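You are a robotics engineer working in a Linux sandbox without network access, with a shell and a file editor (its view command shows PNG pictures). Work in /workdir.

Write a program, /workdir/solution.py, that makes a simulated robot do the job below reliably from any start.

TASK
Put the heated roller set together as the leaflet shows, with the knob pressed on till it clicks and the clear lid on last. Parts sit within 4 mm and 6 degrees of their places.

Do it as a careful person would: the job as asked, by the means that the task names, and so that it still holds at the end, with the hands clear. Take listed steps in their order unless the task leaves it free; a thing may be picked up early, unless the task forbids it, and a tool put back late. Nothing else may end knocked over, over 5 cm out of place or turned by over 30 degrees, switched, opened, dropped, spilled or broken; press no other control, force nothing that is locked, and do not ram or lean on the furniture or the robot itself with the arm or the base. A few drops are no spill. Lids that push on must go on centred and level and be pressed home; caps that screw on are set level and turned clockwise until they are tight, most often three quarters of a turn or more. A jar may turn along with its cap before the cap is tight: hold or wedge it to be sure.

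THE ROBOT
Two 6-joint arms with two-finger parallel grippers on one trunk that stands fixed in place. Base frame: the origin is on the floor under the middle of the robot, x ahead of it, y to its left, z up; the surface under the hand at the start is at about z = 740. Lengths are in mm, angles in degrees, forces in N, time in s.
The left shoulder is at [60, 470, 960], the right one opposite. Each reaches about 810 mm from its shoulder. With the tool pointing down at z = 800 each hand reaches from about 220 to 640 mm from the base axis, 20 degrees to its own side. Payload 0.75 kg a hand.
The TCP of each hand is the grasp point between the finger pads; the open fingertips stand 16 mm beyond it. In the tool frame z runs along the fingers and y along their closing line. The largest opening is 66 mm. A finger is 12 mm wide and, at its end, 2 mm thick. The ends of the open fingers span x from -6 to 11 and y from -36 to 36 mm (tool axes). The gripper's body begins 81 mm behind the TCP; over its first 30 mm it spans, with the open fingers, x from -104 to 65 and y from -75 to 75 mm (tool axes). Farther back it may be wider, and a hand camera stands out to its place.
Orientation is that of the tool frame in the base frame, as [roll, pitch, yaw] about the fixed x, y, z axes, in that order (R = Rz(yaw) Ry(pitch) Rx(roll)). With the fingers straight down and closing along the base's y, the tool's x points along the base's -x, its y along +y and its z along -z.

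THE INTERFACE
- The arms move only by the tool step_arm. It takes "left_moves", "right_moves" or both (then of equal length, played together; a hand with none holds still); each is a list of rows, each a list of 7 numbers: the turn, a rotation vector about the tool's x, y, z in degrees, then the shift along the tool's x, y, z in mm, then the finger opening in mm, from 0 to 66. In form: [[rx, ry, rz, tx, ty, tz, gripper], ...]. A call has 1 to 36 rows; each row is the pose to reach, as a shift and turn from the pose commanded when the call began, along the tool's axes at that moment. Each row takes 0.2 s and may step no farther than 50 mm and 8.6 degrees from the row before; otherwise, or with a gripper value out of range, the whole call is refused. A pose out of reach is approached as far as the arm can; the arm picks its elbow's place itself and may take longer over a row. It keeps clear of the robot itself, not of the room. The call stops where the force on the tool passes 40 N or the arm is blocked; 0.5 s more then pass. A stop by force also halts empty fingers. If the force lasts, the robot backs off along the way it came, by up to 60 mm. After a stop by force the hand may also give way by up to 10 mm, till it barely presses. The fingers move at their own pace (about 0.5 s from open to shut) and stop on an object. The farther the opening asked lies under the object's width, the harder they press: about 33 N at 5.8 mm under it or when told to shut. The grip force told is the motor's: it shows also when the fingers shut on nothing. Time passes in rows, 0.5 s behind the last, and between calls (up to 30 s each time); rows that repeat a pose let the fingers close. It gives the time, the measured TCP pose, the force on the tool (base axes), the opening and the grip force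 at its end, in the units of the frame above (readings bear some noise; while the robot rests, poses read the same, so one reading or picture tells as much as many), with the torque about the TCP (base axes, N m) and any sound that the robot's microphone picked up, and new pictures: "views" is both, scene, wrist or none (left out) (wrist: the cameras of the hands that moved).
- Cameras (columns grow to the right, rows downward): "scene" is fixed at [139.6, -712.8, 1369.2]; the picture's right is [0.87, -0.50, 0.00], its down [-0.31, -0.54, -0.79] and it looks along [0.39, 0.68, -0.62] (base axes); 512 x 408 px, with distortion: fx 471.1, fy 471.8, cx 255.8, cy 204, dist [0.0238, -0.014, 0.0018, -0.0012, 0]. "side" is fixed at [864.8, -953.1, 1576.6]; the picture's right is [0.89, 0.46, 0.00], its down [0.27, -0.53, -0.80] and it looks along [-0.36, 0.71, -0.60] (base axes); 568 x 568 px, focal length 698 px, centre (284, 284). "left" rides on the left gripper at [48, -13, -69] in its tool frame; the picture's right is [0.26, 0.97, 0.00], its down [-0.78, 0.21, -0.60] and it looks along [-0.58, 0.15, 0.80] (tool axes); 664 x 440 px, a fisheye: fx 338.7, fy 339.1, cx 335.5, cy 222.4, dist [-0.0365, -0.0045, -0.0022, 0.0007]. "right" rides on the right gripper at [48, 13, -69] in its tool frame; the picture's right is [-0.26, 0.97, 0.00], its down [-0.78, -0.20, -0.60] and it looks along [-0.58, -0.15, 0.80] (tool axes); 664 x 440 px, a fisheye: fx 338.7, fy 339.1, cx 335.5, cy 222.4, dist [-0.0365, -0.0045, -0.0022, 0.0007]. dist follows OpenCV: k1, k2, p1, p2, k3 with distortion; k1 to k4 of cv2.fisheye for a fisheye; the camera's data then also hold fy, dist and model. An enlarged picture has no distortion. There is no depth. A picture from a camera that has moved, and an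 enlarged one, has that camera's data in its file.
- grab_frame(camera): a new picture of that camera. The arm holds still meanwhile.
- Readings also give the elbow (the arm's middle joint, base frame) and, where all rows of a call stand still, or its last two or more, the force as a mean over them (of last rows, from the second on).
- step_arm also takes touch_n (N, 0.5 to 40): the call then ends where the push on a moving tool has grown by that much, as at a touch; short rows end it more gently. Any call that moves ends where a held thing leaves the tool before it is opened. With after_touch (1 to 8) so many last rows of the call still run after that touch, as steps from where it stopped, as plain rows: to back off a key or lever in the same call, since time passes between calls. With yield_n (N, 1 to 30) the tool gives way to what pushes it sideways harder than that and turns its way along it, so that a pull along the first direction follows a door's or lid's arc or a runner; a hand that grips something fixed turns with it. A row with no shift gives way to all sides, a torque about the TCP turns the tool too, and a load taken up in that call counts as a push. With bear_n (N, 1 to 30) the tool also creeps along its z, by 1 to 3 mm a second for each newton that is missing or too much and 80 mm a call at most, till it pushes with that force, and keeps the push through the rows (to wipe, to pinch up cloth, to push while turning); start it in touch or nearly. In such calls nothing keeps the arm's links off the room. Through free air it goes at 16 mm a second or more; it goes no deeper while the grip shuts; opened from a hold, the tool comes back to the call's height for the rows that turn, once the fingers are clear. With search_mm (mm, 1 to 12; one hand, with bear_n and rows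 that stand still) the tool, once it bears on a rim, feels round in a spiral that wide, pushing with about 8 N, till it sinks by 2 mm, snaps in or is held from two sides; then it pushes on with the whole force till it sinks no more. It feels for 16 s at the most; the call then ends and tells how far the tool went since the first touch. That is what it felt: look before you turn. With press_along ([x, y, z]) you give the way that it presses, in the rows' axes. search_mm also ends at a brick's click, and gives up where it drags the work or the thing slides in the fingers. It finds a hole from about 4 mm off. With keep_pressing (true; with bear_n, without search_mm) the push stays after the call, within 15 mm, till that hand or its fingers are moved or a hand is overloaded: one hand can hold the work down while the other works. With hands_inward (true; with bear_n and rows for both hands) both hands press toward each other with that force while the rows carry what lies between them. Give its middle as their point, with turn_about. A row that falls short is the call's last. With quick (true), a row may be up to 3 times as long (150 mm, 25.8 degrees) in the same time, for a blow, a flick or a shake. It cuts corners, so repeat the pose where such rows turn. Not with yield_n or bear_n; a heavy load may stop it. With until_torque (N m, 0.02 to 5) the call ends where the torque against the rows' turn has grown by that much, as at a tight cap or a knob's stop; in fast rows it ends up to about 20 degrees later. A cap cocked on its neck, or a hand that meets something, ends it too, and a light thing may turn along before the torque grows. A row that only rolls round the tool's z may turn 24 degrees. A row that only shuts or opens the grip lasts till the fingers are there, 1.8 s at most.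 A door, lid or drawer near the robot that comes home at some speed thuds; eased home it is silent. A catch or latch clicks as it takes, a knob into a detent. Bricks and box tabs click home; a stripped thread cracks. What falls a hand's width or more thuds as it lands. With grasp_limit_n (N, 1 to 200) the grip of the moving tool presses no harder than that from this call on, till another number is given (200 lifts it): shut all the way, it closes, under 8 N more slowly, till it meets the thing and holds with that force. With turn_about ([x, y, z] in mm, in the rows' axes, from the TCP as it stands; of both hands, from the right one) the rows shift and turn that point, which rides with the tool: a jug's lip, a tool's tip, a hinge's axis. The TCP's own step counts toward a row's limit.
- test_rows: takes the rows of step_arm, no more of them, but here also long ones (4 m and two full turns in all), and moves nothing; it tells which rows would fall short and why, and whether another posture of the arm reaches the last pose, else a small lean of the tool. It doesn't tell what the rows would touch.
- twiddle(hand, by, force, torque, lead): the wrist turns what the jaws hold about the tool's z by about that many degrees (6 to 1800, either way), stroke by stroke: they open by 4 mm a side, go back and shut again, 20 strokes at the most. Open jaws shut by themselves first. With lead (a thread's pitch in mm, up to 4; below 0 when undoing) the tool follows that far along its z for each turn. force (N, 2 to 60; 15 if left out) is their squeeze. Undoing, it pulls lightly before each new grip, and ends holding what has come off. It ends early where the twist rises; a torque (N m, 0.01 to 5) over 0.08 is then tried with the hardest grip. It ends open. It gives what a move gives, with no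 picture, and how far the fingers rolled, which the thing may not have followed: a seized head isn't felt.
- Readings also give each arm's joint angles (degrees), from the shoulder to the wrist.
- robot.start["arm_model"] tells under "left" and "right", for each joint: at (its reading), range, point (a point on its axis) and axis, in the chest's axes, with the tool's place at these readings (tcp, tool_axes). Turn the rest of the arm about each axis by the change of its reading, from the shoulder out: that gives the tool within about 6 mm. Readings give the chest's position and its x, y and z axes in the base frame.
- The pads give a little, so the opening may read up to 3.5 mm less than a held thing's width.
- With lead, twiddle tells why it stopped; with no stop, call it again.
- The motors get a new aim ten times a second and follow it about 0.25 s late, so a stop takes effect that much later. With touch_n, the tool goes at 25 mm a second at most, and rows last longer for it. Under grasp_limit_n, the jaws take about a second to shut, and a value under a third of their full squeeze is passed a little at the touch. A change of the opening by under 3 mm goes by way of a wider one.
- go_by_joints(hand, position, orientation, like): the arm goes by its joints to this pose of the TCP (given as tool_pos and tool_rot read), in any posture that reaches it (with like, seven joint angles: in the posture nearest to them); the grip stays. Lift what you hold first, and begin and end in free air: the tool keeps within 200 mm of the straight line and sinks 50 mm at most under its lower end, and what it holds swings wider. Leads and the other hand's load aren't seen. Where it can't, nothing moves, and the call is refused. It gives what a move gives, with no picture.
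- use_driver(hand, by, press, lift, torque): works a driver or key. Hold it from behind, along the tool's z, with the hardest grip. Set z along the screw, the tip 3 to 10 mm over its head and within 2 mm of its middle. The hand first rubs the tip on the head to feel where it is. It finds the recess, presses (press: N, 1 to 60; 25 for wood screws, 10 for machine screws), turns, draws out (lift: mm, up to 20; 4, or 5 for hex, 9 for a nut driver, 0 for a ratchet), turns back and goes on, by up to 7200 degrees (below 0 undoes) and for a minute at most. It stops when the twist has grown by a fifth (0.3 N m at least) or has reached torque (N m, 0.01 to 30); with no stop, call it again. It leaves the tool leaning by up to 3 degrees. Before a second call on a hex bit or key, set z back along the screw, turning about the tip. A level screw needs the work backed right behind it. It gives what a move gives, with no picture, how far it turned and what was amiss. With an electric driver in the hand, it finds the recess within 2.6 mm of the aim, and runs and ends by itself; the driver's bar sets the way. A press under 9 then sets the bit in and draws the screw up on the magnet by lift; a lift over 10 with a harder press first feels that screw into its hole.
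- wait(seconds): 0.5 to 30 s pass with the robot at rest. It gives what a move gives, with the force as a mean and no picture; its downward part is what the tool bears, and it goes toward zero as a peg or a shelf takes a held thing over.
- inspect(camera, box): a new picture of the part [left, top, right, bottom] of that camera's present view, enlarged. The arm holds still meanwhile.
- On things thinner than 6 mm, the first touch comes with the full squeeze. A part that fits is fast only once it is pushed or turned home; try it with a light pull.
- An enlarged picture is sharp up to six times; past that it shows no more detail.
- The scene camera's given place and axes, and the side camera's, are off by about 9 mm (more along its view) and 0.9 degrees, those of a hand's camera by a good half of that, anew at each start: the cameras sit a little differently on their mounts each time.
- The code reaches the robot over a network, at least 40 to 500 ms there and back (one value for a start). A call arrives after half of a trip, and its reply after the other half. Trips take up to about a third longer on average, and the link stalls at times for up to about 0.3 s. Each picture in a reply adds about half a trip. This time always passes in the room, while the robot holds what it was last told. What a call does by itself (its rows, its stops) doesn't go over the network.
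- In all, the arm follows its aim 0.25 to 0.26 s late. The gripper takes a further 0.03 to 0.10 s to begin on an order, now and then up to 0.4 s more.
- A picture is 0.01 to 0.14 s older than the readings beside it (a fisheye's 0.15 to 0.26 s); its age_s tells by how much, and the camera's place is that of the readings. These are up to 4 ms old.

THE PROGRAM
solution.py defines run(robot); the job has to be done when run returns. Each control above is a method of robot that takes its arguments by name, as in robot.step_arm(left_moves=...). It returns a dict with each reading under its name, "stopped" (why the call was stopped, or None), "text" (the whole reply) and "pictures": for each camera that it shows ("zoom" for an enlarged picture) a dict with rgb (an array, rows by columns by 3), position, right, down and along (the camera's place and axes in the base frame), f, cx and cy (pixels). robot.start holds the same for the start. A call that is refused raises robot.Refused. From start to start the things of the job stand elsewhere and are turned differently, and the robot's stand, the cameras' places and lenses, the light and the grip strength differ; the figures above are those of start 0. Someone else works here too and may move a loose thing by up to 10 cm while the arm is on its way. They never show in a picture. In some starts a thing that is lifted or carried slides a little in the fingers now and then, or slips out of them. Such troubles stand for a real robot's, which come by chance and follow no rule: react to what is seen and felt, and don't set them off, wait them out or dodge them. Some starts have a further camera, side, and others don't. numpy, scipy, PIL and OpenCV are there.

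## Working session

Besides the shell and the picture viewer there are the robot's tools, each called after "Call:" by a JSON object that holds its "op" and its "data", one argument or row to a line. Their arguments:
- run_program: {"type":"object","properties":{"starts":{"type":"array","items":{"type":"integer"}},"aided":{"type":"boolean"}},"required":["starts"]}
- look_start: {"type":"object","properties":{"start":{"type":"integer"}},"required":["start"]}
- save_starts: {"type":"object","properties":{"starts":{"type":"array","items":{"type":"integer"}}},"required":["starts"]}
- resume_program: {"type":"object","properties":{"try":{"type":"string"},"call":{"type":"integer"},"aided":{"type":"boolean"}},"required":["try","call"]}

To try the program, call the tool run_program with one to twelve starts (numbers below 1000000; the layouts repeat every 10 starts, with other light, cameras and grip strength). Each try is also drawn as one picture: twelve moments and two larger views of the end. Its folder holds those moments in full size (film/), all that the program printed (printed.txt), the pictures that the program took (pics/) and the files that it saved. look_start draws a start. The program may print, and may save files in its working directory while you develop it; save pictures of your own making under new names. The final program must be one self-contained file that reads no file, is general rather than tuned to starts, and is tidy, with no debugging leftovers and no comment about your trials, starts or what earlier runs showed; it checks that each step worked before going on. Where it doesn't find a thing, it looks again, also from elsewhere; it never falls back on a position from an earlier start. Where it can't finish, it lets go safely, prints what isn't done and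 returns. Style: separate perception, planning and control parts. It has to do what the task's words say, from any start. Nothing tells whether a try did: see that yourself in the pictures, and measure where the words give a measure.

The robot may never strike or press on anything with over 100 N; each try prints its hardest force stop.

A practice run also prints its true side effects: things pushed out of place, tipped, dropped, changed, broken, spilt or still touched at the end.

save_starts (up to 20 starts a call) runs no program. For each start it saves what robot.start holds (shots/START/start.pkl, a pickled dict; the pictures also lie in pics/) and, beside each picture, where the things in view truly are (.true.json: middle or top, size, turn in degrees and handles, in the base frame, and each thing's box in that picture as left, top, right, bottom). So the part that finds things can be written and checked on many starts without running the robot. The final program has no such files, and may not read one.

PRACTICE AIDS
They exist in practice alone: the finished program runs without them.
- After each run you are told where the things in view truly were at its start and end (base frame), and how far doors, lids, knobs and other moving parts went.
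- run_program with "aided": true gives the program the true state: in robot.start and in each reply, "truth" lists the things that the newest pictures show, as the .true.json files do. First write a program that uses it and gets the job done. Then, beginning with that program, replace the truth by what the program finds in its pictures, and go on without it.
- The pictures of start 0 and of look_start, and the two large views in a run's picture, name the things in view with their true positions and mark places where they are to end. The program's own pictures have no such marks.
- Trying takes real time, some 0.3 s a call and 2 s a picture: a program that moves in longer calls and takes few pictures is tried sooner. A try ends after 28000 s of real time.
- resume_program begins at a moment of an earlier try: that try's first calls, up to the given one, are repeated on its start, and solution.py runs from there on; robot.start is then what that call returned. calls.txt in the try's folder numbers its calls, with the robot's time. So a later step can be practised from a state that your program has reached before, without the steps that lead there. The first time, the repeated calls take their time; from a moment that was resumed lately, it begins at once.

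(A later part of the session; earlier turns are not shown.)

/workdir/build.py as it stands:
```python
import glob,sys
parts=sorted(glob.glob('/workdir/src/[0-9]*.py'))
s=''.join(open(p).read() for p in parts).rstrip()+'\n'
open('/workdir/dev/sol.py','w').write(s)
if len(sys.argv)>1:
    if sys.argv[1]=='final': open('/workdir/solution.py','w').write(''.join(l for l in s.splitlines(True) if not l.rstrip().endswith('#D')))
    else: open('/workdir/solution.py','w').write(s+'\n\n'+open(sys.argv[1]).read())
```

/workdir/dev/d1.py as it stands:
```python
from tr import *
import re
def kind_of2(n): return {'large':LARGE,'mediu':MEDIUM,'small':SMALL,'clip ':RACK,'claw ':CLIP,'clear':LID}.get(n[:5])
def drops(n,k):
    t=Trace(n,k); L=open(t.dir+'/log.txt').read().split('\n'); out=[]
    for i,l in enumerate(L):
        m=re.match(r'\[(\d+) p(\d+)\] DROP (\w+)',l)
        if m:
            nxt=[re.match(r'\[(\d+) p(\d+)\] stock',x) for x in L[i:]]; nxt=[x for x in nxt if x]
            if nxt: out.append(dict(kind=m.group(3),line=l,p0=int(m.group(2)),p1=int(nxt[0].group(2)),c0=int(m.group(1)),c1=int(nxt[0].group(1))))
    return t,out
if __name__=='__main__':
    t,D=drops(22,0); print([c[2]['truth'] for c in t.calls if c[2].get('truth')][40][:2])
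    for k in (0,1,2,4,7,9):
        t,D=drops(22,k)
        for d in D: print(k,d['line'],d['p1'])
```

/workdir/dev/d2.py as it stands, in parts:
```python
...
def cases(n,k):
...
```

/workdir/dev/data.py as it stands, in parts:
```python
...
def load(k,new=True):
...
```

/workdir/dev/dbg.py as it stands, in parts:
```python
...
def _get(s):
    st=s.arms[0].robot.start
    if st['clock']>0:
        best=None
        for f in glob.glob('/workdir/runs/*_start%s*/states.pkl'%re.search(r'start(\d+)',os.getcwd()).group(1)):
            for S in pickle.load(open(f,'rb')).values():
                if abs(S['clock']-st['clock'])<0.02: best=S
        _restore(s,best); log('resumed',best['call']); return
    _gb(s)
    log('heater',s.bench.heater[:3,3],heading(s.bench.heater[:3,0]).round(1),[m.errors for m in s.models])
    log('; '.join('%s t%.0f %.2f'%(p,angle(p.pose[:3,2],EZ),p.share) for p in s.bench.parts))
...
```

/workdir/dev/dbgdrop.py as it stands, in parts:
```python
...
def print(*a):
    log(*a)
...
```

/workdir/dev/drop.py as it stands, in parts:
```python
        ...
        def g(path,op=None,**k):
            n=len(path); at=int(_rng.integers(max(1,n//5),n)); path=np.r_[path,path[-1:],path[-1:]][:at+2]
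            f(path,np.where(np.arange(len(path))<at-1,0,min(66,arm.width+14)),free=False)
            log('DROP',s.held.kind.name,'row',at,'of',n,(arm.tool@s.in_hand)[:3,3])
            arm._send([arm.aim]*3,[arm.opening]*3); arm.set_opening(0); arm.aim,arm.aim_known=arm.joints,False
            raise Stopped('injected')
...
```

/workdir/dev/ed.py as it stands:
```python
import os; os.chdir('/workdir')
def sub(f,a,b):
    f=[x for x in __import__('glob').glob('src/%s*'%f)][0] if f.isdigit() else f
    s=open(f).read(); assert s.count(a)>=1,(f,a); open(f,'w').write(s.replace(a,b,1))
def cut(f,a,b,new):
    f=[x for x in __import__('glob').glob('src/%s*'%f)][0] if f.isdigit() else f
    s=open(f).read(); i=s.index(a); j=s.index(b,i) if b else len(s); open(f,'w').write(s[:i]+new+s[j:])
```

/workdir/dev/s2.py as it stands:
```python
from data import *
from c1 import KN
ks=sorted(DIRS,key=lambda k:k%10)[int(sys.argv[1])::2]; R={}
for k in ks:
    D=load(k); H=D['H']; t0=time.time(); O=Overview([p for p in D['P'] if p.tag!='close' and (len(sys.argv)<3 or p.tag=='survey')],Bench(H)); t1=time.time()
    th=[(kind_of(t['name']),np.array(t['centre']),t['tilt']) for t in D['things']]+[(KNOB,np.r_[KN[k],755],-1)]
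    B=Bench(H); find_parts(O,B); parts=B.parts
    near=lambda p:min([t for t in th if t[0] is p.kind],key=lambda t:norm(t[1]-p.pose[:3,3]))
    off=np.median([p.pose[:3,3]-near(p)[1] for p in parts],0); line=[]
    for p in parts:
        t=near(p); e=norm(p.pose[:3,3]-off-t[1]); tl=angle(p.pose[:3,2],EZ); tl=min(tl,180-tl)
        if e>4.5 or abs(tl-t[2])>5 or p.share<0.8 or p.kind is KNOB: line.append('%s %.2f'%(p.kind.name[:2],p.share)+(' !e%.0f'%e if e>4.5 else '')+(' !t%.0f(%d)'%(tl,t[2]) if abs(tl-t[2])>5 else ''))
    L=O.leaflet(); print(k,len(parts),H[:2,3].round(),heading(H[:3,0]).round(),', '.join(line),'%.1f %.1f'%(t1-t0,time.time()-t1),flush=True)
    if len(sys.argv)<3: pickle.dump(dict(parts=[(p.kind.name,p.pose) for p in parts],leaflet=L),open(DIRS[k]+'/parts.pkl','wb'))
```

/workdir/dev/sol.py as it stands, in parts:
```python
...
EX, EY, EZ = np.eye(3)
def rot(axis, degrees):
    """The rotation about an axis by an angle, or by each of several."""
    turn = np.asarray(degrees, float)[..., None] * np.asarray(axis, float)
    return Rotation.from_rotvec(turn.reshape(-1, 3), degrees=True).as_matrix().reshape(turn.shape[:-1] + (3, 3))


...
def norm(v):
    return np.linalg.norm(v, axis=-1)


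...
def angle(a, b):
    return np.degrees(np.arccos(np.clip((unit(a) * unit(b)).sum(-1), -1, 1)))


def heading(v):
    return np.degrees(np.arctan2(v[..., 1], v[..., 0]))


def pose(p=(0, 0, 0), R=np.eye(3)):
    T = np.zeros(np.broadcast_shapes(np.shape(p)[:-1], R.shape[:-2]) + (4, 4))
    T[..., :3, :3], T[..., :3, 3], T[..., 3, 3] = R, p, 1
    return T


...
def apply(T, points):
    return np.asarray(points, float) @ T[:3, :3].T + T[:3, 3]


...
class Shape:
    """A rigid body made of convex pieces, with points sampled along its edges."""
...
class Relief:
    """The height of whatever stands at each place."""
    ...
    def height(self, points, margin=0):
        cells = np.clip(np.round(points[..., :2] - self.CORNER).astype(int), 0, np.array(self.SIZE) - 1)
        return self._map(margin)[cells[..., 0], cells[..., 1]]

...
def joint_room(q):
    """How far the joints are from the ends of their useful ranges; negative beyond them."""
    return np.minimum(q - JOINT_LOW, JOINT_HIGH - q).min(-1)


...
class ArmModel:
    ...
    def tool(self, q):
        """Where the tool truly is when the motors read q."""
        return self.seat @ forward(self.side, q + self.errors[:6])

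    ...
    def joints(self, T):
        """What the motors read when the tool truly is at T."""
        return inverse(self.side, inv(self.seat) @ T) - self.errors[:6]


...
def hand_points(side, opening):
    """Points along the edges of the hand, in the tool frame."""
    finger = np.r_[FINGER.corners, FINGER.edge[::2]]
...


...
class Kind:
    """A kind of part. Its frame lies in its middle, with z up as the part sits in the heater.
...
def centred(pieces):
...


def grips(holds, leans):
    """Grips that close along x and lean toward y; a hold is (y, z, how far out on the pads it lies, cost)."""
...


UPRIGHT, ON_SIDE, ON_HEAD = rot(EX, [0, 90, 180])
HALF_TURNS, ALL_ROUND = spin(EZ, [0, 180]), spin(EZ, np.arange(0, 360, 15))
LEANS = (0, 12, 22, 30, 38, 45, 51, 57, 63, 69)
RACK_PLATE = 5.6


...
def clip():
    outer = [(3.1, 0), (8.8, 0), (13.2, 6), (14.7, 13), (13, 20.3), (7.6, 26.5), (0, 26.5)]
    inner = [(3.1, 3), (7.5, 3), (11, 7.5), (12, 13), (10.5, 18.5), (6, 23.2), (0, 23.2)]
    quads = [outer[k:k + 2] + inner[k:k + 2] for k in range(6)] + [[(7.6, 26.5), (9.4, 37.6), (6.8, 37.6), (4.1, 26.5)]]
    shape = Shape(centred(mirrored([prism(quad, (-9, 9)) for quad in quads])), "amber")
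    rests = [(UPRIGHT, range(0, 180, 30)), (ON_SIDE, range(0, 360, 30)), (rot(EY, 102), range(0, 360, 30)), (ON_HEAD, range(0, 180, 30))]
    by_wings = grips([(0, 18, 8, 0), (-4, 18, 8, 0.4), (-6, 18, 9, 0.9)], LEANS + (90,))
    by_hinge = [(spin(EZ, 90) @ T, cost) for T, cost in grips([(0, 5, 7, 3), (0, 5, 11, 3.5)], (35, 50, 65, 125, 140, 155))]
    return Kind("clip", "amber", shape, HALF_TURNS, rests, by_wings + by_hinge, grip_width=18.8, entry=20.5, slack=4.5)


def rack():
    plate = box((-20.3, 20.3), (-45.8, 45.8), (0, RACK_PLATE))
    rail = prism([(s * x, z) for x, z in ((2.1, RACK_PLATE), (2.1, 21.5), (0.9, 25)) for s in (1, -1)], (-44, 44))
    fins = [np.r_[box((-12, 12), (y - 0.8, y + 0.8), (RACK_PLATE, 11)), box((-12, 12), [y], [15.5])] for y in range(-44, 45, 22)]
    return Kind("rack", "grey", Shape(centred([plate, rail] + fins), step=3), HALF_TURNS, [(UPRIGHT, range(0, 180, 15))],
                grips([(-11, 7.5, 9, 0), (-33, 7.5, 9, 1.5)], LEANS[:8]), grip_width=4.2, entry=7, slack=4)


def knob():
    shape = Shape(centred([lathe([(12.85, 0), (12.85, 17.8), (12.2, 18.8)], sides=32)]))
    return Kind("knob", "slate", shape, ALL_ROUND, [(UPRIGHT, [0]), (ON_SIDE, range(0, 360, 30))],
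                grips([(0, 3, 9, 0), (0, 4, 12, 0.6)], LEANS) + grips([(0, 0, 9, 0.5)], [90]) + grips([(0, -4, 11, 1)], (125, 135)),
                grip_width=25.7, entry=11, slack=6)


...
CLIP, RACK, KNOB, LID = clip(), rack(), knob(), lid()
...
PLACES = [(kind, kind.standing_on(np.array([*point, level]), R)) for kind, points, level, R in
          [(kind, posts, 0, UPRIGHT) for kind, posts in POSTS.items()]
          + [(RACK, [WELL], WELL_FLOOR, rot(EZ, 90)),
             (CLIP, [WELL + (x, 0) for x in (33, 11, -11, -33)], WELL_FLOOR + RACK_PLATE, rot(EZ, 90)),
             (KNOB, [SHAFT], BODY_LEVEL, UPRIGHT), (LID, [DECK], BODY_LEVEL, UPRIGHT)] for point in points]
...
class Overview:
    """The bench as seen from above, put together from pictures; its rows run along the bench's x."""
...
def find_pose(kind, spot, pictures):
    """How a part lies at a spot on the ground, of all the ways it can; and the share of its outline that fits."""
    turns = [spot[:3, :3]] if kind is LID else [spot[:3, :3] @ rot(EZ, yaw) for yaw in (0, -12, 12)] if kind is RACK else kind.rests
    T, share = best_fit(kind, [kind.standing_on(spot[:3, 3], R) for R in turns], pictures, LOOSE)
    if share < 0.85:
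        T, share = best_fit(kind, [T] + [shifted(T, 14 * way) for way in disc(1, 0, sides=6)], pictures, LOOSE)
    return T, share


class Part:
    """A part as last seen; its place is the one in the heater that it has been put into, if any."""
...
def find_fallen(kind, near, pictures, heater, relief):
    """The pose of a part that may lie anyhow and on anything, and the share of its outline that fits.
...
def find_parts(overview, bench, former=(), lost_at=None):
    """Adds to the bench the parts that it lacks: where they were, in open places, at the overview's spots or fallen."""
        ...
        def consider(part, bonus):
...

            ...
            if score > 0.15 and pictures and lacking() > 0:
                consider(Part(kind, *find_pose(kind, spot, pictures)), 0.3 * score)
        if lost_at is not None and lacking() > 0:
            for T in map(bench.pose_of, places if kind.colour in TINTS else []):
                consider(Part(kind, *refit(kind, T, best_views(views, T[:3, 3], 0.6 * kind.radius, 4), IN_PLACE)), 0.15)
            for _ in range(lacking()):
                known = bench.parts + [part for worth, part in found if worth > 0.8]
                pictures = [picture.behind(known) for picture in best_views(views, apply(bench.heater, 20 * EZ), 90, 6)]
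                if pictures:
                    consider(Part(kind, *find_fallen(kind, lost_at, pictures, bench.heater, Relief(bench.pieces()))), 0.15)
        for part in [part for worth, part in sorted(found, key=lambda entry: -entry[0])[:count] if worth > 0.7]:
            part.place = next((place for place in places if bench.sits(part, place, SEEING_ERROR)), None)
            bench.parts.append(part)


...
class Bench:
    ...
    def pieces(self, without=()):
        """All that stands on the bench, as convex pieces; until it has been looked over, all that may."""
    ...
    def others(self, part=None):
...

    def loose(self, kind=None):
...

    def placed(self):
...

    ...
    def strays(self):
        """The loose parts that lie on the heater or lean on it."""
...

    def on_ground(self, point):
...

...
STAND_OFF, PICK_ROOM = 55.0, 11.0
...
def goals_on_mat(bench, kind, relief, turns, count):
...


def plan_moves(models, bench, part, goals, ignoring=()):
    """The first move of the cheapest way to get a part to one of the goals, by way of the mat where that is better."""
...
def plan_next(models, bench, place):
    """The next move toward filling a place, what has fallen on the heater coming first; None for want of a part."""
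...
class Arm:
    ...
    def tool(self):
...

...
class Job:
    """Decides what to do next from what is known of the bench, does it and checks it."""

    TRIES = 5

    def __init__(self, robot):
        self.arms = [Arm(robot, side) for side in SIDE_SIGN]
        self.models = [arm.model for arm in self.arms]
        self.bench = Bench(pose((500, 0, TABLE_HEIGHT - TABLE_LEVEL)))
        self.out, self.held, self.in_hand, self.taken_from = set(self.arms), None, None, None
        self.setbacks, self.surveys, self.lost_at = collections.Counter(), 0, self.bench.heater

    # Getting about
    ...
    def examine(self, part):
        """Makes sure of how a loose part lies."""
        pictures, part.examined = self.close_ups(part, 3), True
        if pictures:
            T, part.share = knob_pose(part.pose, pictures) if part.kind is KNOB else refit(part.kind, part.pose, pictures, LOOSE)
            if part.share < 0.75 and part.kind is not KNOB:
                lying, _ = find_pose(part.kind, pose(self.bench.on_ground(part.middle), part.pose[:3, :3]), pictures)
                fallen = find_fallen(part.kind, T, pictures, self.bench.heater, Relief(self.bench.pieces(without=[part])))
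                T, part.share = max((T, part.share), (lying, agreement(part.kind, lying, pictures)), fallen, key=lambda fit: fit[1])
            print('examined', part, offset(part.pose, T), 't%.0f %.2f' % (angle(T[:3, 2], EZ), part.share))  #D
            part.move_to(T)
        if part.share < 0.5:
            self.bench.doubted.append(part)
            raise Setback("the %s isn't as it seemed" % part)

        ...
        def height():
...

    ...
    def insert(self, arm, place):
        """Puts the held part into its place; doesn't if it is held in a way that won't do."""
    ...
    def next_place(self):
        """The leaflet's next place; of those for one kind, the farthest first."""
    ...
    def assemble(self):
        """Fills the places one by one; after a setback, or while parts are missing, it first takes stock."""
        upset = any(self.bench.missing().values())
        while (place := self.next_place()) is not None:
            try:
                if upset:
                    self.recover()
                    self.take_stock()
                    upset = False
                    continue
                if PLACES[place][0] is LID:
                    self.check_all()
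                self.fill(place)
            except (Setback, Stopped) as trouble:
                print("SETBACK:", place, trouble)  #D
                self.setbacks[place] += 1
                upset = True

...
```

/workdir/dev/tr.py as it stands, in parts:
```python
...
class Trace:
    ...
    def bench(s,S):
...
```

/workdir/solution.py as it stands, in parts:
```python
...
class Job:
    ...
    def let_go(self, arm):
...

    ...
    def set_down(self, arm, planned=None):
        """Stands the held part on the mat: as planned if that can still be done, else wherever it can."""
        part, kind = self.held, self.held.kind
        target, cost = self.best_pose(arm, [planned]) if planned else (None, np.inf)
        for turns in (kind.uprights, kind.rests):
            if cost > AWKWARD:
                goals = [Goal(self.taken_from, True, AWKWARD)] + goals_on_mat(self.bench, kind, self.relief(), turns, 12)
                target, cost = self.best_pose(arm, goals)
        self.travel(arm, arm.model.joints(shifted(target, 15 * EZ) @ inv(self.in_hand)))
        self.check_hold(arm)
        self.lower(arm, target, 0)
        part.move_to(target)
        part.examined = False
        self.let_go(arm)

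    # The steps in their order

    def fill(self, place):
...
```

```bash
cd /workdir/dev && cat > e.py <<'EOF'
import sys; sys.path.insert(0,'/workdir/dev')
from ed import *
sub('30','RACK_PLATE = 5.6\n','RACK_PLATE, RACK_OVERTURNED = 5.6, 138\n')
cut('30','    return Kind("rack"','\n\ndef knob','''    rests = [(UPRIGHT, range(0, 180, 15)), (rot(EY, 45), range(0, 360, 30))]  # from this slant it falls upright
    by_rail = grips([(-11, 7.5, 9, 0), (-33, 7.5, 9, 1.5)], LEANS[:8])
    by_plate = [(pose((0, 0, -9.7), rot(EY, 90)) @ T, cost) for T, cost in grips([(-11, 16, 10, 3)], (-30, -15, 0, 15, 30))]
    return Kind("rack", "grey", Shape(centred([plate, rail] + fins), step=3), HALF_TURNS, rests, by_rail + by_plate,
                grip_width=4.2, entry=7, slack=4)
''')
sub('50','''    turns = [spot[:3, :3]] if kind is LID else [spot[:3, :3] @ rot(EZ, yaw) for yaw in (0, -12, 12)] if kind is RACK else kind.rests
''','''    turns = [spot[:3, :3]] if kind is LID else kind.rests
    if kind is RACK:
        turns = [spot[:3, :3] @ rot(EZ, yaw) @ rot(EY, side * RACK_OVERTURNED) for yaw in (0, -12, 12) for side in (0, 1, -1)]
''')
sub('50','''                if pictures:
                    consider(Part(kind, *find_fallen(kind, lost_at, pictures, bench.heater, Relief(bench.pieces()))), 0.15)
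''','''                if pictures:
                    fallen = Part(kind, *find_fallen(kind, lost_at, pictures, bench.heater, Relief(bench.pieces())))
                    consider(fallen, -0.1 if kind is RACK else 0.15)  # the empty well looks much like the rack
''')
sub('80','''                lying, _ = find_pose(part.kind, pose(self.bench.on_ground(part.middle), part.pose[:3, :3]), pictures)
''','''                spot = pose(self.bench.on_ground(part.middle), rot(EZ, heading(part.pose[:3, 1]) - 90))
                lying, _ = find_pose(part.kind, spot, pictures)
''')
sub('80','if PLACES[place][0] is LID:\n','if PLACES[place][0] is LID and not self.bench.strays():\n')
EOF
python3 e.py; cd /workdir; python3 build.py; cd dev; cat > r2.py <<'EOF'
from d2 import *
t=Trace(23,10)
for d,kind,B,P,lost,th in cases(23,10):
    if d['p1']!=174: continue
    former=B.loose(); B.parts=B.placed(); find_parts(Overview(P,B),B,former,lost)
    print([str(p)+' t%.0f %.2f'%(angle(p.pose[:3,2],EZ),p.share) for p in B.loose()])
    _,M=t.bench(t.pics[174]['state']); t0=time.time()
    m=plan_next(M,B,10); print(m.cost,m.part,m.arm,m.tool,m.end,time.time()-t0)
B,M=t.bench(t.pics[242]['state']); c=B.strays()[0]; print(c,c.pose.round(2))
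goals=goals_on_mat(B,CLIP,Relief(B.pieces(without=[c])),CLIP.uprights,10)
near=sorted(B.others(c),key=lambda o:norm(o.middle-c.middle))
for n in range(6): print(n,near[n],plan_moves(M,B,c,goals,near[:n]).cost)
EOF
OMP_NUM_THREADS=1 python3 r2.py;  OMP_NUM_THREADS=1 python3 tr.py 23 10 218 220 222 223
```

```text
['lid at [542 385 801] t0 0.88', 'clip at [322  53 759] t0 0.98', 'clip at [573 267 768] t1 0.96', 'clip at [403  36 767] t1 0.96', 'clip at [366 124 768] t0 0.96', 'rack at [ 472 -121  759] t138 0.96', 'knob at [327 310 754] t33 0.96']
6.400971348958324 rack at [ 472 -121  759] 1 [[   0.9    0.2   -0.2  484.5]
 [   0.3   -0.6    0.7 -129.6]
 [   0.    -0.7   -0.7  783.4]
 [   0.     0.     0.     1. ]] Goal(pose=array([[   0.7,    0. ,    0.7,  393.2],
       [   0. ,    1. ,    0. , -113. ],
       [  -0.7,    0. ,    0.7,  770.9],
       [   0. ,    0. ,    0. ,    1. ]]), on_ground=True, cost=0.0) 1.4034583568572998
clip at [567   0 811] [[ -0.   -1.    0.  567.5]
 [  0.6   0.    0.8  -0.2]
 [ -0.8   0.    0.6 811.5]
 [  0.    0.    0.    1. ]]
0 rack at [541 -11 806] inf
1 large roller at [613 -20 824] inf
2 medium roller at [561  52 825] inf
3 large roller at [614  38 824] inf
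4 small roller at [510  52 825] inf
5 medium roller at [560 106 825] inf
```

View /workdir/dev/m.png

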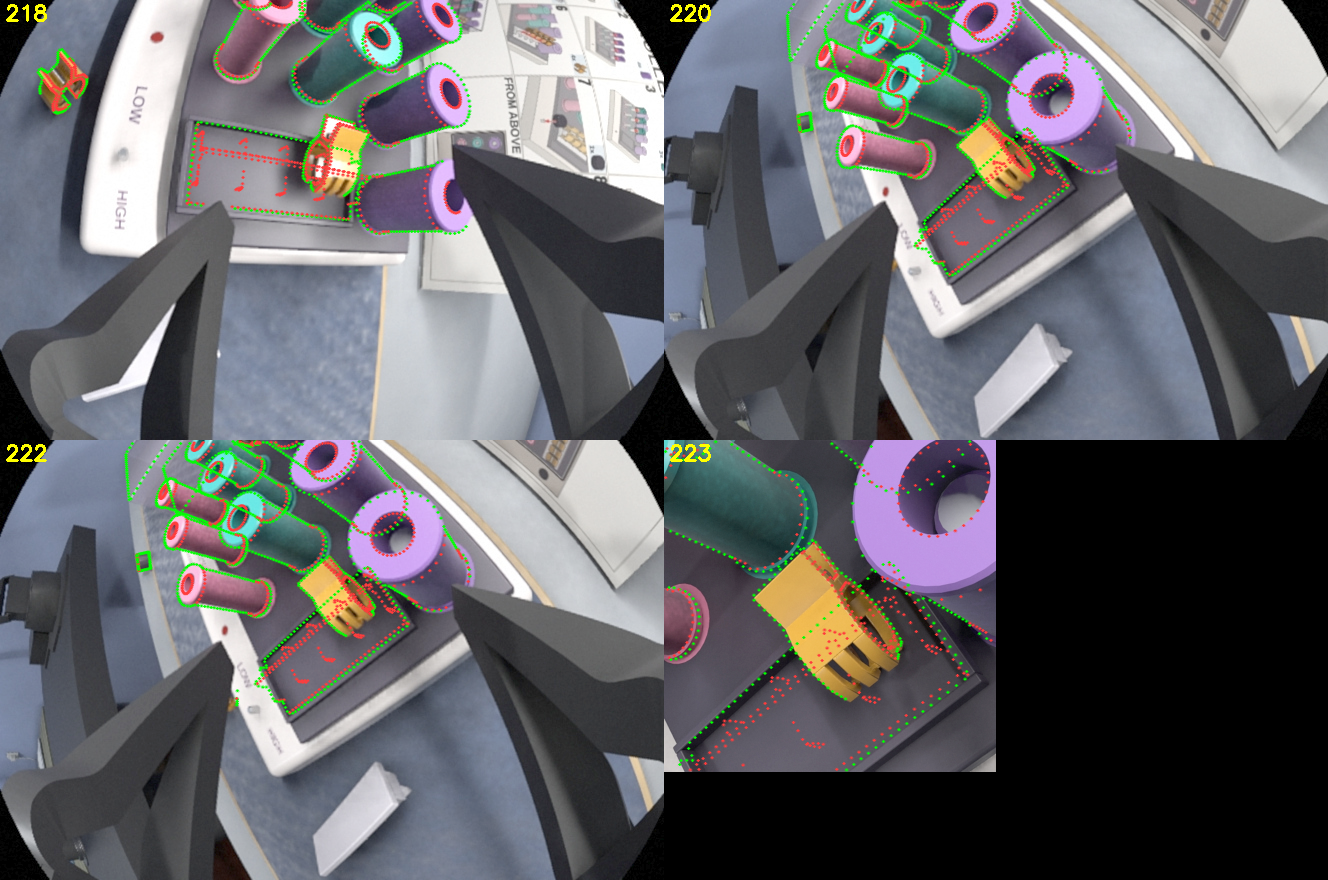

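```bash
cd /workdir/dev && python3 - <<'EOF'
import sys; sys.path.insert(0,'/workdir/dev')
from ed import *
sub('30','(35, 50, 65, 125, 140, 155)','range(35, 160, 15)')
EOF
cd /workdir; python3 build.py; cd dev; cat > r2.py <<'EOF'
from d2 import *
t=Trace(23,10)
B,M=t.bench(t.pics[242]['state']); c=B.strays()[0]; print(c,c.pose.round(2)); print(len(CLIP.grips))
B.parts=[p for p in B.parts if p.kind is not RACK]
goals=goals_on_mat(B,CLIP,Relief(B.pieces(without=[c])),CLIP.uprights,10)
near=sorted(B.others(c),key=lambda o:norm(o.middle-c.middle))
for n in range(4): t0=time.time(); m=plan_moves(M,B,c,goals,near[:n]); print(n,near[n],m.cost,m.arm,m.tool is not None and m.tool[:3,2],time.time()-t0)
EOF
OMP_NUM_THREADS=1 python3 r2.py
```

```text
clip at [567   0 811] [[ -0.   -1.    0.  567.5]
 [  0.6   0.    0.8  -0.2]
 [ -0.8   0.    0.6 811.5]
 [  0.    0.    0.    1. ]]
102
0 large roller at [613 -20 824] inf None False 0.03254580497741699
1 medium roller at [561  52 825] inf None False 0.022170543670654297
2 large roller at [614  38 824] inf None False 0.022263050079345703
3 small roller at [510  52 825] inf None False 0.02100849151611328
```

```bash
cd /workdir/dev && cat >> r2.py <<'EOF'
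relief=Relief(B.pieces(without=[c])); tools=((c.pose@CLIP.twins)@CLIP.grips[:,None]).reshape(-1,4,4)
for m in M:
    q=m.joints(tools); ok=(joint_room(q)>-5)&(tools[:,2,2]<-0.2)&(q[:,2]>12)
    pts=hand_points(m.side,CLIP.grip_width+PICK_ROOM)
    for T,qq in zip(tools[ok],q[ok]):
        w=apply(T,pts); g=w[:,2]-relief.height(w,1); print(m.side,T[:3,2].round(2),T[:3,1].round(1),qq.round(),'gap %.1f'%g.min(),pts[g.argmin()],w[g.argmin()])
EOF
OMP_NUM_THREADS=1 python3 r2.py | tail -n +9 | head -40
```

```text
3 small roller at [510  52 825] inf None False 0.026112794876098633
left [-0.  -0.8 -0.6] [-0.   0.6 -0.8] [29. 66. 42. 61. 56. -1.] gap -47.6 [11.4 23.9 -4. ] [558.3  38.  808.2]
left [-0.  -0.8 -0.6] [-0.   0.6 -0.8] [29. 66. 42. 61. 56. -1.] gap -47.6 [11.4 23.9 -4. ] [558.3  38.  808.2]
left [ 0.2 -0.8 -0.5] [-0.   0.6 -0.8] [ 31.  56.  61.  71.  37. -13.] gap -48.8 [11.4 23.9 -4. ] [556.   36.2 807. ]
left [ 0.2 -0.8 -0.5] [ 0.  -0.6  0.8] [ 32.  56.  63.  72.  37. 166.] gap -49.0 [ -8.6 -23.8  -3.8] [554.9  35.7 806.8]
left [ 0.4 -0.8 -0.5] [-0.   0.6 -0.8] [ 34.  52.  71.  87.  24. -28.] gap -59.3 [ 21.  76. -73.] [520.2 113.7 795.9]
left [ 0.4 -0.8 -0.5] [ 0.  -0.6  0.8] [ 34.  52.  72.  89.  24. 150.] gap -60.1 [-21. -76. -73.] [516.5 112.5 795.1]
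left [ 0.5 -0.7 -0.5] [-0.   0.6 -0.8] [ 37.  50.  77. 112.  17. -51.] gap -63.3 [ 21.  76. -73.] [511.1 107.7 792. ]
left [ 0.5 -0.7 -0.5] [ 0.  -0.6  0.8] [ 37.  50.  78. 114.  17. 127.] gap -64.3 [-21. -76. -73.] [507.6 106.  790.9]
left [-0.  -0.8 -0.6] [-0.   0.6 -0.8] [29. 65. 44. 62. 55. -2.] gap -47.6 [11.4 23.9 -4. ] [554.3  38.1 808.2]
left [-0.  -0.8 -0.6] [-0.   0.6 -0.8] [29. 67. 39. 60. 56.  1.] gap -47.7 [11.4 23.9 -4. ] [562.3  38.  808.1]
left [ 0.2 -0.8 -0.5] [-0.   0.6 -0.8] [ 32.  56.  63.  72.  37. -14.] gap -48.3 [12.7 26.6 -9.3] [549.7  41.8 807.5]
left [ 0.2 -0.8 -0.5] [ 0.  -0.6  0.8] [ 32.  55.  64.  73.  37. 165.] gap -48.5 [-10.7 -26.3  -8.8] [547.8  40.9 807.3]
left [ 0.4 -0.8 -0.5] [-0.   0.6 -0.8] [ 34.  52.  73.  89.  24. -30.] gap -59.3 [ 21.  76. -73.] [516.2 113.8 796. ]
left [ 0.4 -0.8 -0.5] [ 0.  -0.6  0.8] [ 35.  51.  74.  90.  24. 149.] gap -60.1 [-21. -76. -73.] [512.5 112.5 795.2]
left [ 0.5 -0.7 -0.5] [-0.   0.6 -0.8] [ 37.  50.  78. 114.  17. -53.] gap -63.2 [ 21.  76. -73.] [507.1 107.7 792. ]
left [ 0.5 -0.7 -0.5] [ 0.  -0.6  0.8] [ 37.  50.  79. 116.  17. 125.] gap -64.3 [-21. -76. -73.] [503.6 106.1 791. ]
left [-0.  -0.8 -0.6] [-0.   0.6 -0.8] [29. 64. 46. 62. 55. -2.] gap -47.0 [11.4 23.9 -4. ] [552.3  38.9 808.8]
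left [-0.  -0.8 -0.6] [-0.   0.6 -0.8] [29. 68. 38. 60. 57.  1.] gap -47.1 [11.4 23.9 -4. ] [564.3  38.8 808.7]
left [ 0.2 -0.8 -0.5] [-0.   0.6 -0.8] [ 32.  55.  64.  73.  37. -15.] gap -47.7 [12.7 26.6 -9.3] [547.5  42.7 808.1]
left [ 0.2 -0.8 -0.5] [ 0.  -0.6  0.8] [ 32.  55.  65.  74.  36. 164.] gap -46.9 [ 10.5 -21.9   0. ] [568.2  35.7 808.9]
left [ 0.4 -0.8 -0.5] [-0.   0.6 -0.8] [ 34.  51.  74.  90.  24. -31.] gap -58.8 [ 21.  76. -73.] [513.8 114.6 796.5]
left [ 0.4 -0.8 -0.5] [ 0.  -0.6  0.8] [ 35.  51.  74.  91.  24. 148.] gap -59.5 [-21. -76. -73.] [510.1 113.3 795.7]
left [ 0.5 -0.7 -0.5] [-0.   0.6 -0.8] [ 37.  49.  79. 115.  17. -55.] gap -62.7 [ 21.  76. -73.] [504.6 108.5 792.5]
left [ 0.5 -0.7 -0.5] [ 0.  -0.6  0.8] [ 38.  49.  79. 117.  17. 124.] gap -63.8 [-21. -76. -73.] [501.1 106.8 791.5]
right [-0.   0.8 -0.6] [-1.  0.  0.] [ 31.  70.  33.  55.  56. -79.] gap -39.9 [ 12.7 -26.6  -9.3] [594.  -15.8 815.1]
right [-0.   0.8 -0.6] [ 1. -0. -0.] [ 31.  70.  34.  56.  55. 100.] gap -41.9 [-10.7  26.3  -8.8] [593.6 -16.5 813.1]
right [ 0.   0.9 -0.4] [-1.  0.  0.] [  29.   70.   42.   79.   54. -100.] gap -45.0 [ 12.7 -26.6  -9.3] [593.9 -15.4 810. ]
right [ 0.   0.9 -0.4] [ 1. -0. -0.] [29. 70. 42. 79. 54. 80.] gap -47.7 [-19.2  36.3 -28.8] [603.4 -37.4 807.3]
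right [-0.   0.8 -0.6] [-1.  0.  0.] [ 31.  69.  35.  55.  56. -79.] gap -37.5 [ 12.7 -26.6  -9.3] [594.  -19.  817.5]
right [-0.   0.8 -0.6] [ 1. -0. -0.] [ 31.  69.  36.  56.  55. 100.] gap -39.5 [-10.7  26.3  -8.8] [593.7 -19.7 815.5]
right [ 0.   0.9 -0.4] [-1.  0.  0.] [  29.   69.   43.   79.   55. -100.] gap -43.5 [ 12.7 -26.6  -9.3] [593.9 -19.1 811.5]
right [ 0.   0.9 -0.4] [ 1. -0. -0.] [28. 70. 44. 79. 55. 79.] gap -46.1 [-17.1  33.8 -23.8] [601.  -35.6 808.9]
```

```bash
cd /workdir/dev && python3 - <<'EOF'
import sys; sys.path.insert(0,'/workdir/dev')
from ed import *
sub('80','    TRIES = 5\n','    TRIES, PATIENCE = 5, 20  # setbacks for one place, and in all\n')
sub('80','        while (place := self.next_place()) is not None:','        while (place := self.next_place()) is not None and sum(self.setbacks.values()) < self.PATIENCE:')
sub('dev/dbg.py',"for S in pickle.load(open(f,'rb')).values():","for S in [p['state'] for p in pickle.load(open(f.replace('states','trace'),'rb'))['pics']]+list(pickle.load(open(f,'rb')).values()):")
EOF
cd /workdir; python3 build.py dev/dbg.py; cd dev; python3 -c "
from tr import *
t=Trace(23,10); print([(i,t.pics[i]['call'],t.pics[i]['state']['clock']) for i in (156,157)])"; sed -n 518,526p ../runs/023_start10/calls.txt | cut -c1-150; OMP_NUM_THREADS=1 python3 s2.py 0 x | cut -c1-150 | tail -12
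```

```text
[(156, 523, 1206.0), (157, 525, 1208.8)]
518 1197.6 s step_arm
519 1198.7 s step_arm
520 1200.2 s step_arm
521 1201.1 s go_by_joints
522 1205.1 s step_arm
523 1206.0 s step_arm
524 1207.8 s step_arm
525 1208.8 s step_arm
526 1216.8 s step_arm
0 17 [562.  68.] -0.0 la 0.79, cl 0.74, kn 0.92 !e5 !t26(-1) 1.0 12.7
2 17 [565.  69.] 0.0 kn 0.98 0.9 11.0
14 17 [566.  70.] -0.0 li 0.76, kn 0.82 !e7 !t8(-1) 0.9 14.9
6 17 [572.  71.] 0.0 me 0.79, cl 0.67, kn 0.97 !e9 !t84(-1) 0.9 14.5
8 17 [571.  60.] -1.0 li 0.86 !e5, cl 0.89 !e5, kn 0.88 !t17(-1) 1.0 10.7
```

Call:
{"op": "resume_program", "data": {
  "try": "023_start10",
  "call": 523
}}

```text
start 10: the program ran to its end; ended at 1960 s after 324 calls; force stops 0; side effects: none; picture: runs/024_start10/film.png
truly, at the start (base frame, mm): large hair roller middle [561.0, -350.0, 771.0], turned -102.0 degrees; large hair roller middle [729.0, -191.0, 758.0], turned -101.0 degrees; large hair roller middle [455.0, -190.0, 779.0], turned -10.0 degrees; large hair roller middle [443.0, -368.0, 771.0], turned 4.0 degrees; medium hair roller middle [641.0, -239.0, 779.0], turned -177.0 degrees; medium hair roller middle [321.0, 186.0, 771.0], turned 23.0 degrees; medium hair roller middle [563.0, -238.0, 779.0], turned 49.0 degrees; small hair roller middle [320.0, -216.0, 771.0], turned -49.0 degrees; small hair roller middle [371.0, -369.0, 752.0], turned 10.0 degrees; small hair roller middle [601.0, -166.0, 779.0], turned -5.0 degrees; clip rack middle [407.0, -106.0, 761.0], turned -96.0 degrees; claw clip middle [371.0, 124.0, 767.0], turned 3.0 degrees; claw clip middle [327.0, 53.0, 759.0], turned -104.0 degrees; claw clip middle [578.0, 267.0, 767.0], turned 130.0 degrees; claw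 clip middle [408.0, 36.0, 767.0], turned -127.0 degrees; clear heater lid middle [546.0, 384.0, 800.0], turned -179.0 degrees
truly, at the end (base frame, mm): large hair roller middle [620.0, -19.0, 824.0], turned 18.0 degrees; large hair roller middle [620.0, 155.0, 824.0], turned 114.0 degrees; large hair roller middle [620.0, 39.0, 824.0], turned -99.0 degrees; large hair roller middle [621.0, 98.0, 824.0], turned -71.0 degrees; medium hair roller middle [568.0, 105.0, 824.0], turned -74.0 degrees; medium hair roller middle [568.0, 52.0, 824.0], turned -114.0 degrees; medium hair roller middle [567.0, 158.0, 824.0], turned 154.0 degrees; small hair roller middle [517.0, 105.0, 824.0], turned 41.0 degrees; small hair roller middle [518.0, 159.0, 824.0], turned -63.0 degrees; small hair roller middle [517.0, 52.0, 824.0], turned 43.0 degrees; clip rack middle [546.0, -12.0, 806.0], turned -91.0 degrees; claw clip middle [579.0, -13.0, 818.0], turned -90.0 degrees; claw clip middle [558.0, -12.0, 818.0], turned -90.0 degrees; claw clip middle [513.0, -11.0, 818.0], turned 89.0 degrees; claw clip middle [536.0, -12.0, 818.0], turned 90.0 degrees; clear heater lid middle [569.0, 69.0, 836.0], turned -90.0 degrees
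setbacks 1 jams 0 [324 p87] The set is put together. [324 p87] real 793 s
```

```bash
cd /workdir && ls runs | tail -4 && grep -n -i "rack\|SETBACK\|JAM" runs/024_start10/log.txt | cut -c1-230; sed -n 5,32p runs/024_start10/log.txt | cut -c1-160
```

```text
023_start13
023_start16
023_start18
024_start10
2:[37 p18] stock lid at [541 384 800] t0 0.88; clip at [322  53 759] t0 0.98; clip at [403  36 767] t0 0.97; clip at [573 267 767] t1 0.95; clip at [366 124 767] t0 0.95; rack at [ 472 -121  758] t138 0.94; knob at [326 310 753] t
3:[37 p18] plan 10 rack at [ 472 -121  758] 6.4 via
4:[40 p19] pick rack at [ 472 -121  758] right lean 48 [-1.6  0.8 -1.1  1.5  1.   0.4] 0.91
11:[54 p21] plan 10 rack at [ 393 -113  771] 0.4 direct
12:[57 p22] pick rack at [ 393 -113  771] right lean 56 [ -7.8  13.  -10.8   2.5   3.3  -1.4] 0.62
13:[57 p22] plan 10 rack at [ 385 -100  760] 4.2 direct
14:[59 p23] pick rack at [ 385 -100  760] right lean 53 [-1.6 -0.  -1.1  1.3  0.9 -1.1] 0.67
16:[66 p23] SETBACK: 10 the fingers missed the rack at [ 384 -100  759]
17:[107 p41] stock lid at [541 385 799] t0 0.91; clip at [573 267 767] t1 0.98; clip at [403  36 768] t0 0.97; clip at [366 124 768] t1 0.93; clip at [322  53 760] t2 0.89; rack at [ 366 -104  764] t2 0.86; knob at [327 310 754] t
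18:[107 p41] plan 10 rack at [ 366 -104  764] 0.5 direct
19:[110 p42] pick rack at [ 366 -104  764] right lean 46 [-0.6  2.2 -2.   0.1  3.4 -0. ] 0.86
[43 p19]   width 5.2 [ 0.   0.6 -0.8  0.  -0.1 -0.2]
[45 p20]   hold [ 1.1  0.   2.  -1.2  1.2 -0.1] 0.72 w 4.9
[50 p21]       [ 0.2  1.1  2.6 -1.4 -6.1 -1.1] 0.65 -> 0.71
[50 p21]   hold [-0.3 -0.1  1.7 -0.5  0.7  0. ] 0.65 w 4.9
[51 p21]   over [-0.2  0.3 -0.1 -0.1  0.1  0.2] 106.0
[52 p21]   at 0 [ 0.7  1.3  0.4  0.4 -0.2  0.1]
[54 p21] plan 10 rack at [ 393 -113  771] 0.4 direct
[57 p22] pick rack at [ 393 -113  771] right lean 56 [ -7.8  13.  -10.8   2.5   3.3  -1.4] 0.62
[57 p22] plan 10 rack at [ 385 -100  760] 4.2 direct
[59 p23] pick rack at [ 385 -100  760] right lean 53 [-1.6 -0.  -1.1  1.3  0.9 -1.1] 0.67
[64 p23]   width 0.0 [-0.6 -0.4 -0.2 -0.  -0.  -0.2]
[66 p23] SETBACK: 10 the fingers missed the rack at [ 384 -100  759]
[107 p41] stock lid at [541 385 799] t0 0.91; clip at [573 267 767] t1 0.98; clip at [403  36 768] t0 0.97; clip at [366 124 768] t1 0.93; clip at [322  53 760]
[107 p41] plan 10 rack at [ 366 -104  764] 0.5 direct
[110 p42] pick rack at [ 366 -104  764] right lean 46 [-0.6  2.2 -2.   0.1  3.4 -0. ] 0.86
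[113 p42]   width 3.1 [ 1.6  1.1 -0.2 -0.  -0.3 -0.1]
[115 p43]       [-0.7 -7.4  0.4  0.4  1.7  0.1] 0.55 -> 0.89
[115 p43]   hold [ 3.1 -1.5 -1.7 -0.   0.5  0.1] 0.89 w 3.1
[118 p44]   hold [ 2.   0.2  2.5 -0.6  1.2  0.2] 0.84 w 3.1
[118 p44]   heater [-0.4  0.6 -0.3 -0.   0.1 -0. ]
[123 p44]   over [-0.   0.2  0.3 -0.1  0.1 -0. ] 54.0
[124 p44]   at 0 [ 1.  -0.2  4.8  0.  -0.3 -0. ]
[125 p44]   WIGGLE [ 0.9  0.1  4.4 -0.2 -0.4  0. ]
[126 p44]   WIGGLE [ 0.7  0.2  3.9  0.  -0.4 -0.1]
[127 p44]   WIGGLE [ 0.6  0.2  1.1 -0.1 -0.1 -0.1]
[130 p45]   heater [ 0.3  1.5  0.   0.  -0.   0.2]
[130 p45]   left [1.  0.  0.9] 0.94
[130 p45] plan 11 clip at [366 124 768] 0.8 direct
```

View /workdir/runs/024_start10/film.png

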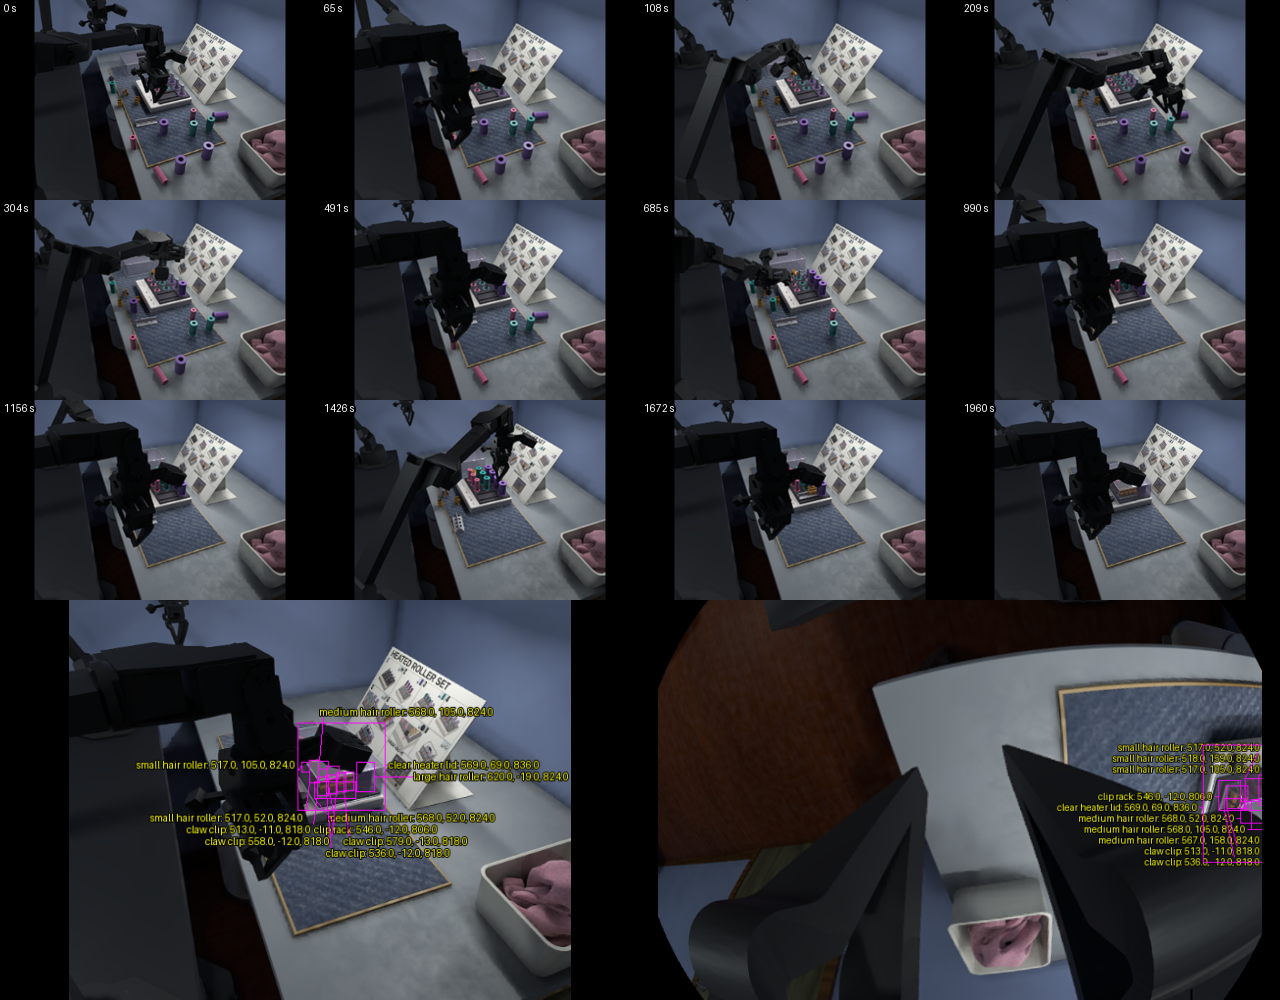

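```bash
cd /workdir && python3 - <<'EOF'
import sys; sys.path.insert(0,'/workdir/dev')
from ed import *
sub('80','''        part.examined = False
        self.let_go(arm)
''','''        part.examined = False
        if target[2, 2] < 0.9:  # it may roll or tip, and so has to be seen again
            part.share = 0.0
        self.let_go(arm)
''')
EOF
python3 build.py final; python3 - <<'EOF'
import ast,re,collections
s=open('/workdir/solution.py').read(); t=ast.parse(s)
words=collections.Counter(re.findall(r'[A-Za-z_]\w*',s))
names=set()
for n in ast.walk(t):
    if isinstance(n,(ast.FunctionDef,ast.ClassDef)): names.add(n.name)
    if isinstance(n,ast.Name) and isinstance(n.ctx,ast.Store): names.add(n.id)
    if isinstance(n,ast.Attribute) and isinstance(n.ctx,ast.Store): names.add(n.attr)
    if isinstance(n,ast.arg): names.add(n.arg)
print('once:',[n for n in names if words[n]<2])
loaded={n.attr for n in ast.walk(t) if isinstance(n,ast.Attribute) and isinstance(n.ctx,ast.Load)}
print('attr never read:',{n.attr for n in ast.walk(t) if isinstance(n,ast.Attribute) and isinstance(n.ctx,ast.Store)}-loaded)
for f in ast.walk(t):
    if isinstance(f,ast.FunctionDef):
        st={n.id for n in ast.walk(f) if isinstance(n,ast.Name) and isinstance(n.ctx,ast.Store)}|{a.arg for a in f.args.args}
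        ld={n.id for n in ast.walk(f) if isinstance(n,ast.Name) and isinstance(n.ctx,ast.Load)}
        if st-ld-{'_','self'}: print(f.name,st-ld-{'_','self'})
L=s.split('\n'); print(len(L),[sum(len(l)>k for l in L) for k in (120,130,140)])
for i,l in enumerate(L):
    if len(l)>120: print(i+1,len(l),l.strip()[:60])
print([l for l in L if 'print' in l])
EOF
```

```text
once: ['__str__']
attr never read: {'force'}
knob_pose {'share'}
1828 [53, 17, 3]
302 123 self.errors, self.mount, self.seat = errors, nudged(mount, e
342 121 + [points for shape in (PALM, CAMERA_HOUSING[side]) for poin
365 132 self.grips, self.grip_cost = map(np.array, zip(*[grip for gr
380 122 turns = [angle(T[:3, 2], twin[:3, 2]) if self.round else nor
391 122 return [(pose((0, y, z), hand_turn(90, lean, roll)) @ pose((
404 125 return Kind(name, colour, Shape(flanges + [body, bore], colo
406 128 grips([(0, 17, 3, 0), (0, 22, 6, 0.3), (0, 22, 11, 0.9)], LE
415 137 rests = [(UPRIGHT, range(0, 180, 30)), (ON_SIDE, range(0, 36
424 129 fins = [np.r_[box((-12, 12), (y - 0.8, y + 0.8), (RACK_PLATE
427 124 by_plate = [(pose((0, 0, -9.7), rot(EY, 90)) @ T, cost) for 
435 132 grips([(0, 3, 9, 0), (0, 4, 12, 0.6)], LEANS) + grips([(0, 0
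446 130 slants=[(near_edge @ spin(EY, -tilt) @ inv(near_edge), 2.5 +
464 128 HEATER_BODY = Shape([box(*HEATER_PLAN, (MAT_LEVEL, BODY_LEVE
466 126 HEATER_PIECES = (HEATER_BODY.pieces + [box((-72, 29.5), (-10
467 133 + [lathe([(0.4 * RING_RADIUS[kind], z) for z in (0, POST_HEI
749 123 weight = picture.sample(picture.clear, points) * (sight[...,
758 129 odd, weight = blurred(picture.sample(shade(picture.rgb), poi
776 137 scores = np.array([cv2.filter2D(np.float32(view), -1, np.flo
796 125 matches = self._matches(view, lambda p: contrast(np.abs(beyo
798 130 matches = self._matches(self.likeness["grey"], lambda p: con
800 132 matches = self._matches(self.likeness[kind.colour], lambda p
817 135 worth = np.array([picture.shows(around).mean() ** 2 * pictur
832 123 return max((fit_pose(kind.features, T, pictures, (5, 3, 2, 1
839 126 turns = [spot[:3, :3] @ rot(EZ, yaw) @ rot(EY, side * RACK_O
884 122 return unspun(fit[0], T) if kind.round else fit[0], agreemen
891 123 """What speaks for a lost part at each pixel: its colour whe
907 132 edge, along = CHANCE.choice(np.concatenate([np.stack([f.edge
949 123 consider(Part(kind, *refit(kind, old.pose, pictures, LOOSE))
983 130 _, _, miss, strength, blur, _ = map(np.concatenate, zip(*[fi
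1002 129 starts += [pose((-6, 0, 0)), pose((6, 0, 0)), *spin(EX, [-6,
1003 122 rough = sorted((fit(picture.tool @ start @ expected, (5, 3, 
1023 145 local += [apply(foot, box((x - 3, 2 * LEAFLET_DEPTH), (-half
1024 136 return ([apply(self.frame, piece) for piece in local] + [app
1025 126 + [apply(part.pose, piece) for part in self.parts if part no
1063 143 return [part for part, points in zip(self.loose(), lifted) i
1087 123 path = start + np.outer(eased((t - delay) / (1 - 2 * delay))
1088 125 return np.clip(path, np.minimum(JOINT_LOW, np.minimum(start,
1109 131 return np.clip(model.joints(shifted(T, np.outer(height * ste
1175 121 return [Goal(kind.standing_on(spot, R), True, 0.0) for spot 
1201 126 near = sorted((other for other in bench.loose() if other is 
1254 140 return [inverse(side, pose((x, SIDE_SIGN[side] * y, TABLE_HE
1432 124 self.follow(self.model.joints(shifted(T, np.r_[disc(radius, 
1497 124 arm.follow(path, None if opening is None else np.where(np.ar
1521 138 bench.frame = bench.heater = calibrate(sightings, dict(zip(S
1544 122 """Looks over the whole bench, from other places than last t
1569 129 T, part.share = knob_pose(part.pose, pictures) if part.kind 
1573 122 fallen = find_fallen(part.kind, T, pictures, self.bench.heat
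1574 132 T, part.share = max((T, part.share), (lying, agreement(part.
1615 129 seen = Part(part.kind, *refit(part.kind, part.pose, [p.behin
1739 121 goals = [Goal(self.taken_from, True, AWKWARD)] + goals_on_ma
1760 124 if not part.examined and (part.kind is KNOB or part.share < 
1777 141 return max(ready, key=lambda place: min(norm(self.bench.pose
1827 132 print("Not in place: " + ", ".join("%d x %s" % item[::-1] fo
['        print("Gave up: %s." % trouble)', '    print("Not in place: " + ", ".join("%d x %s" % item[::-1] for item in undone.items()) if undone else "The set is put together.")']
```

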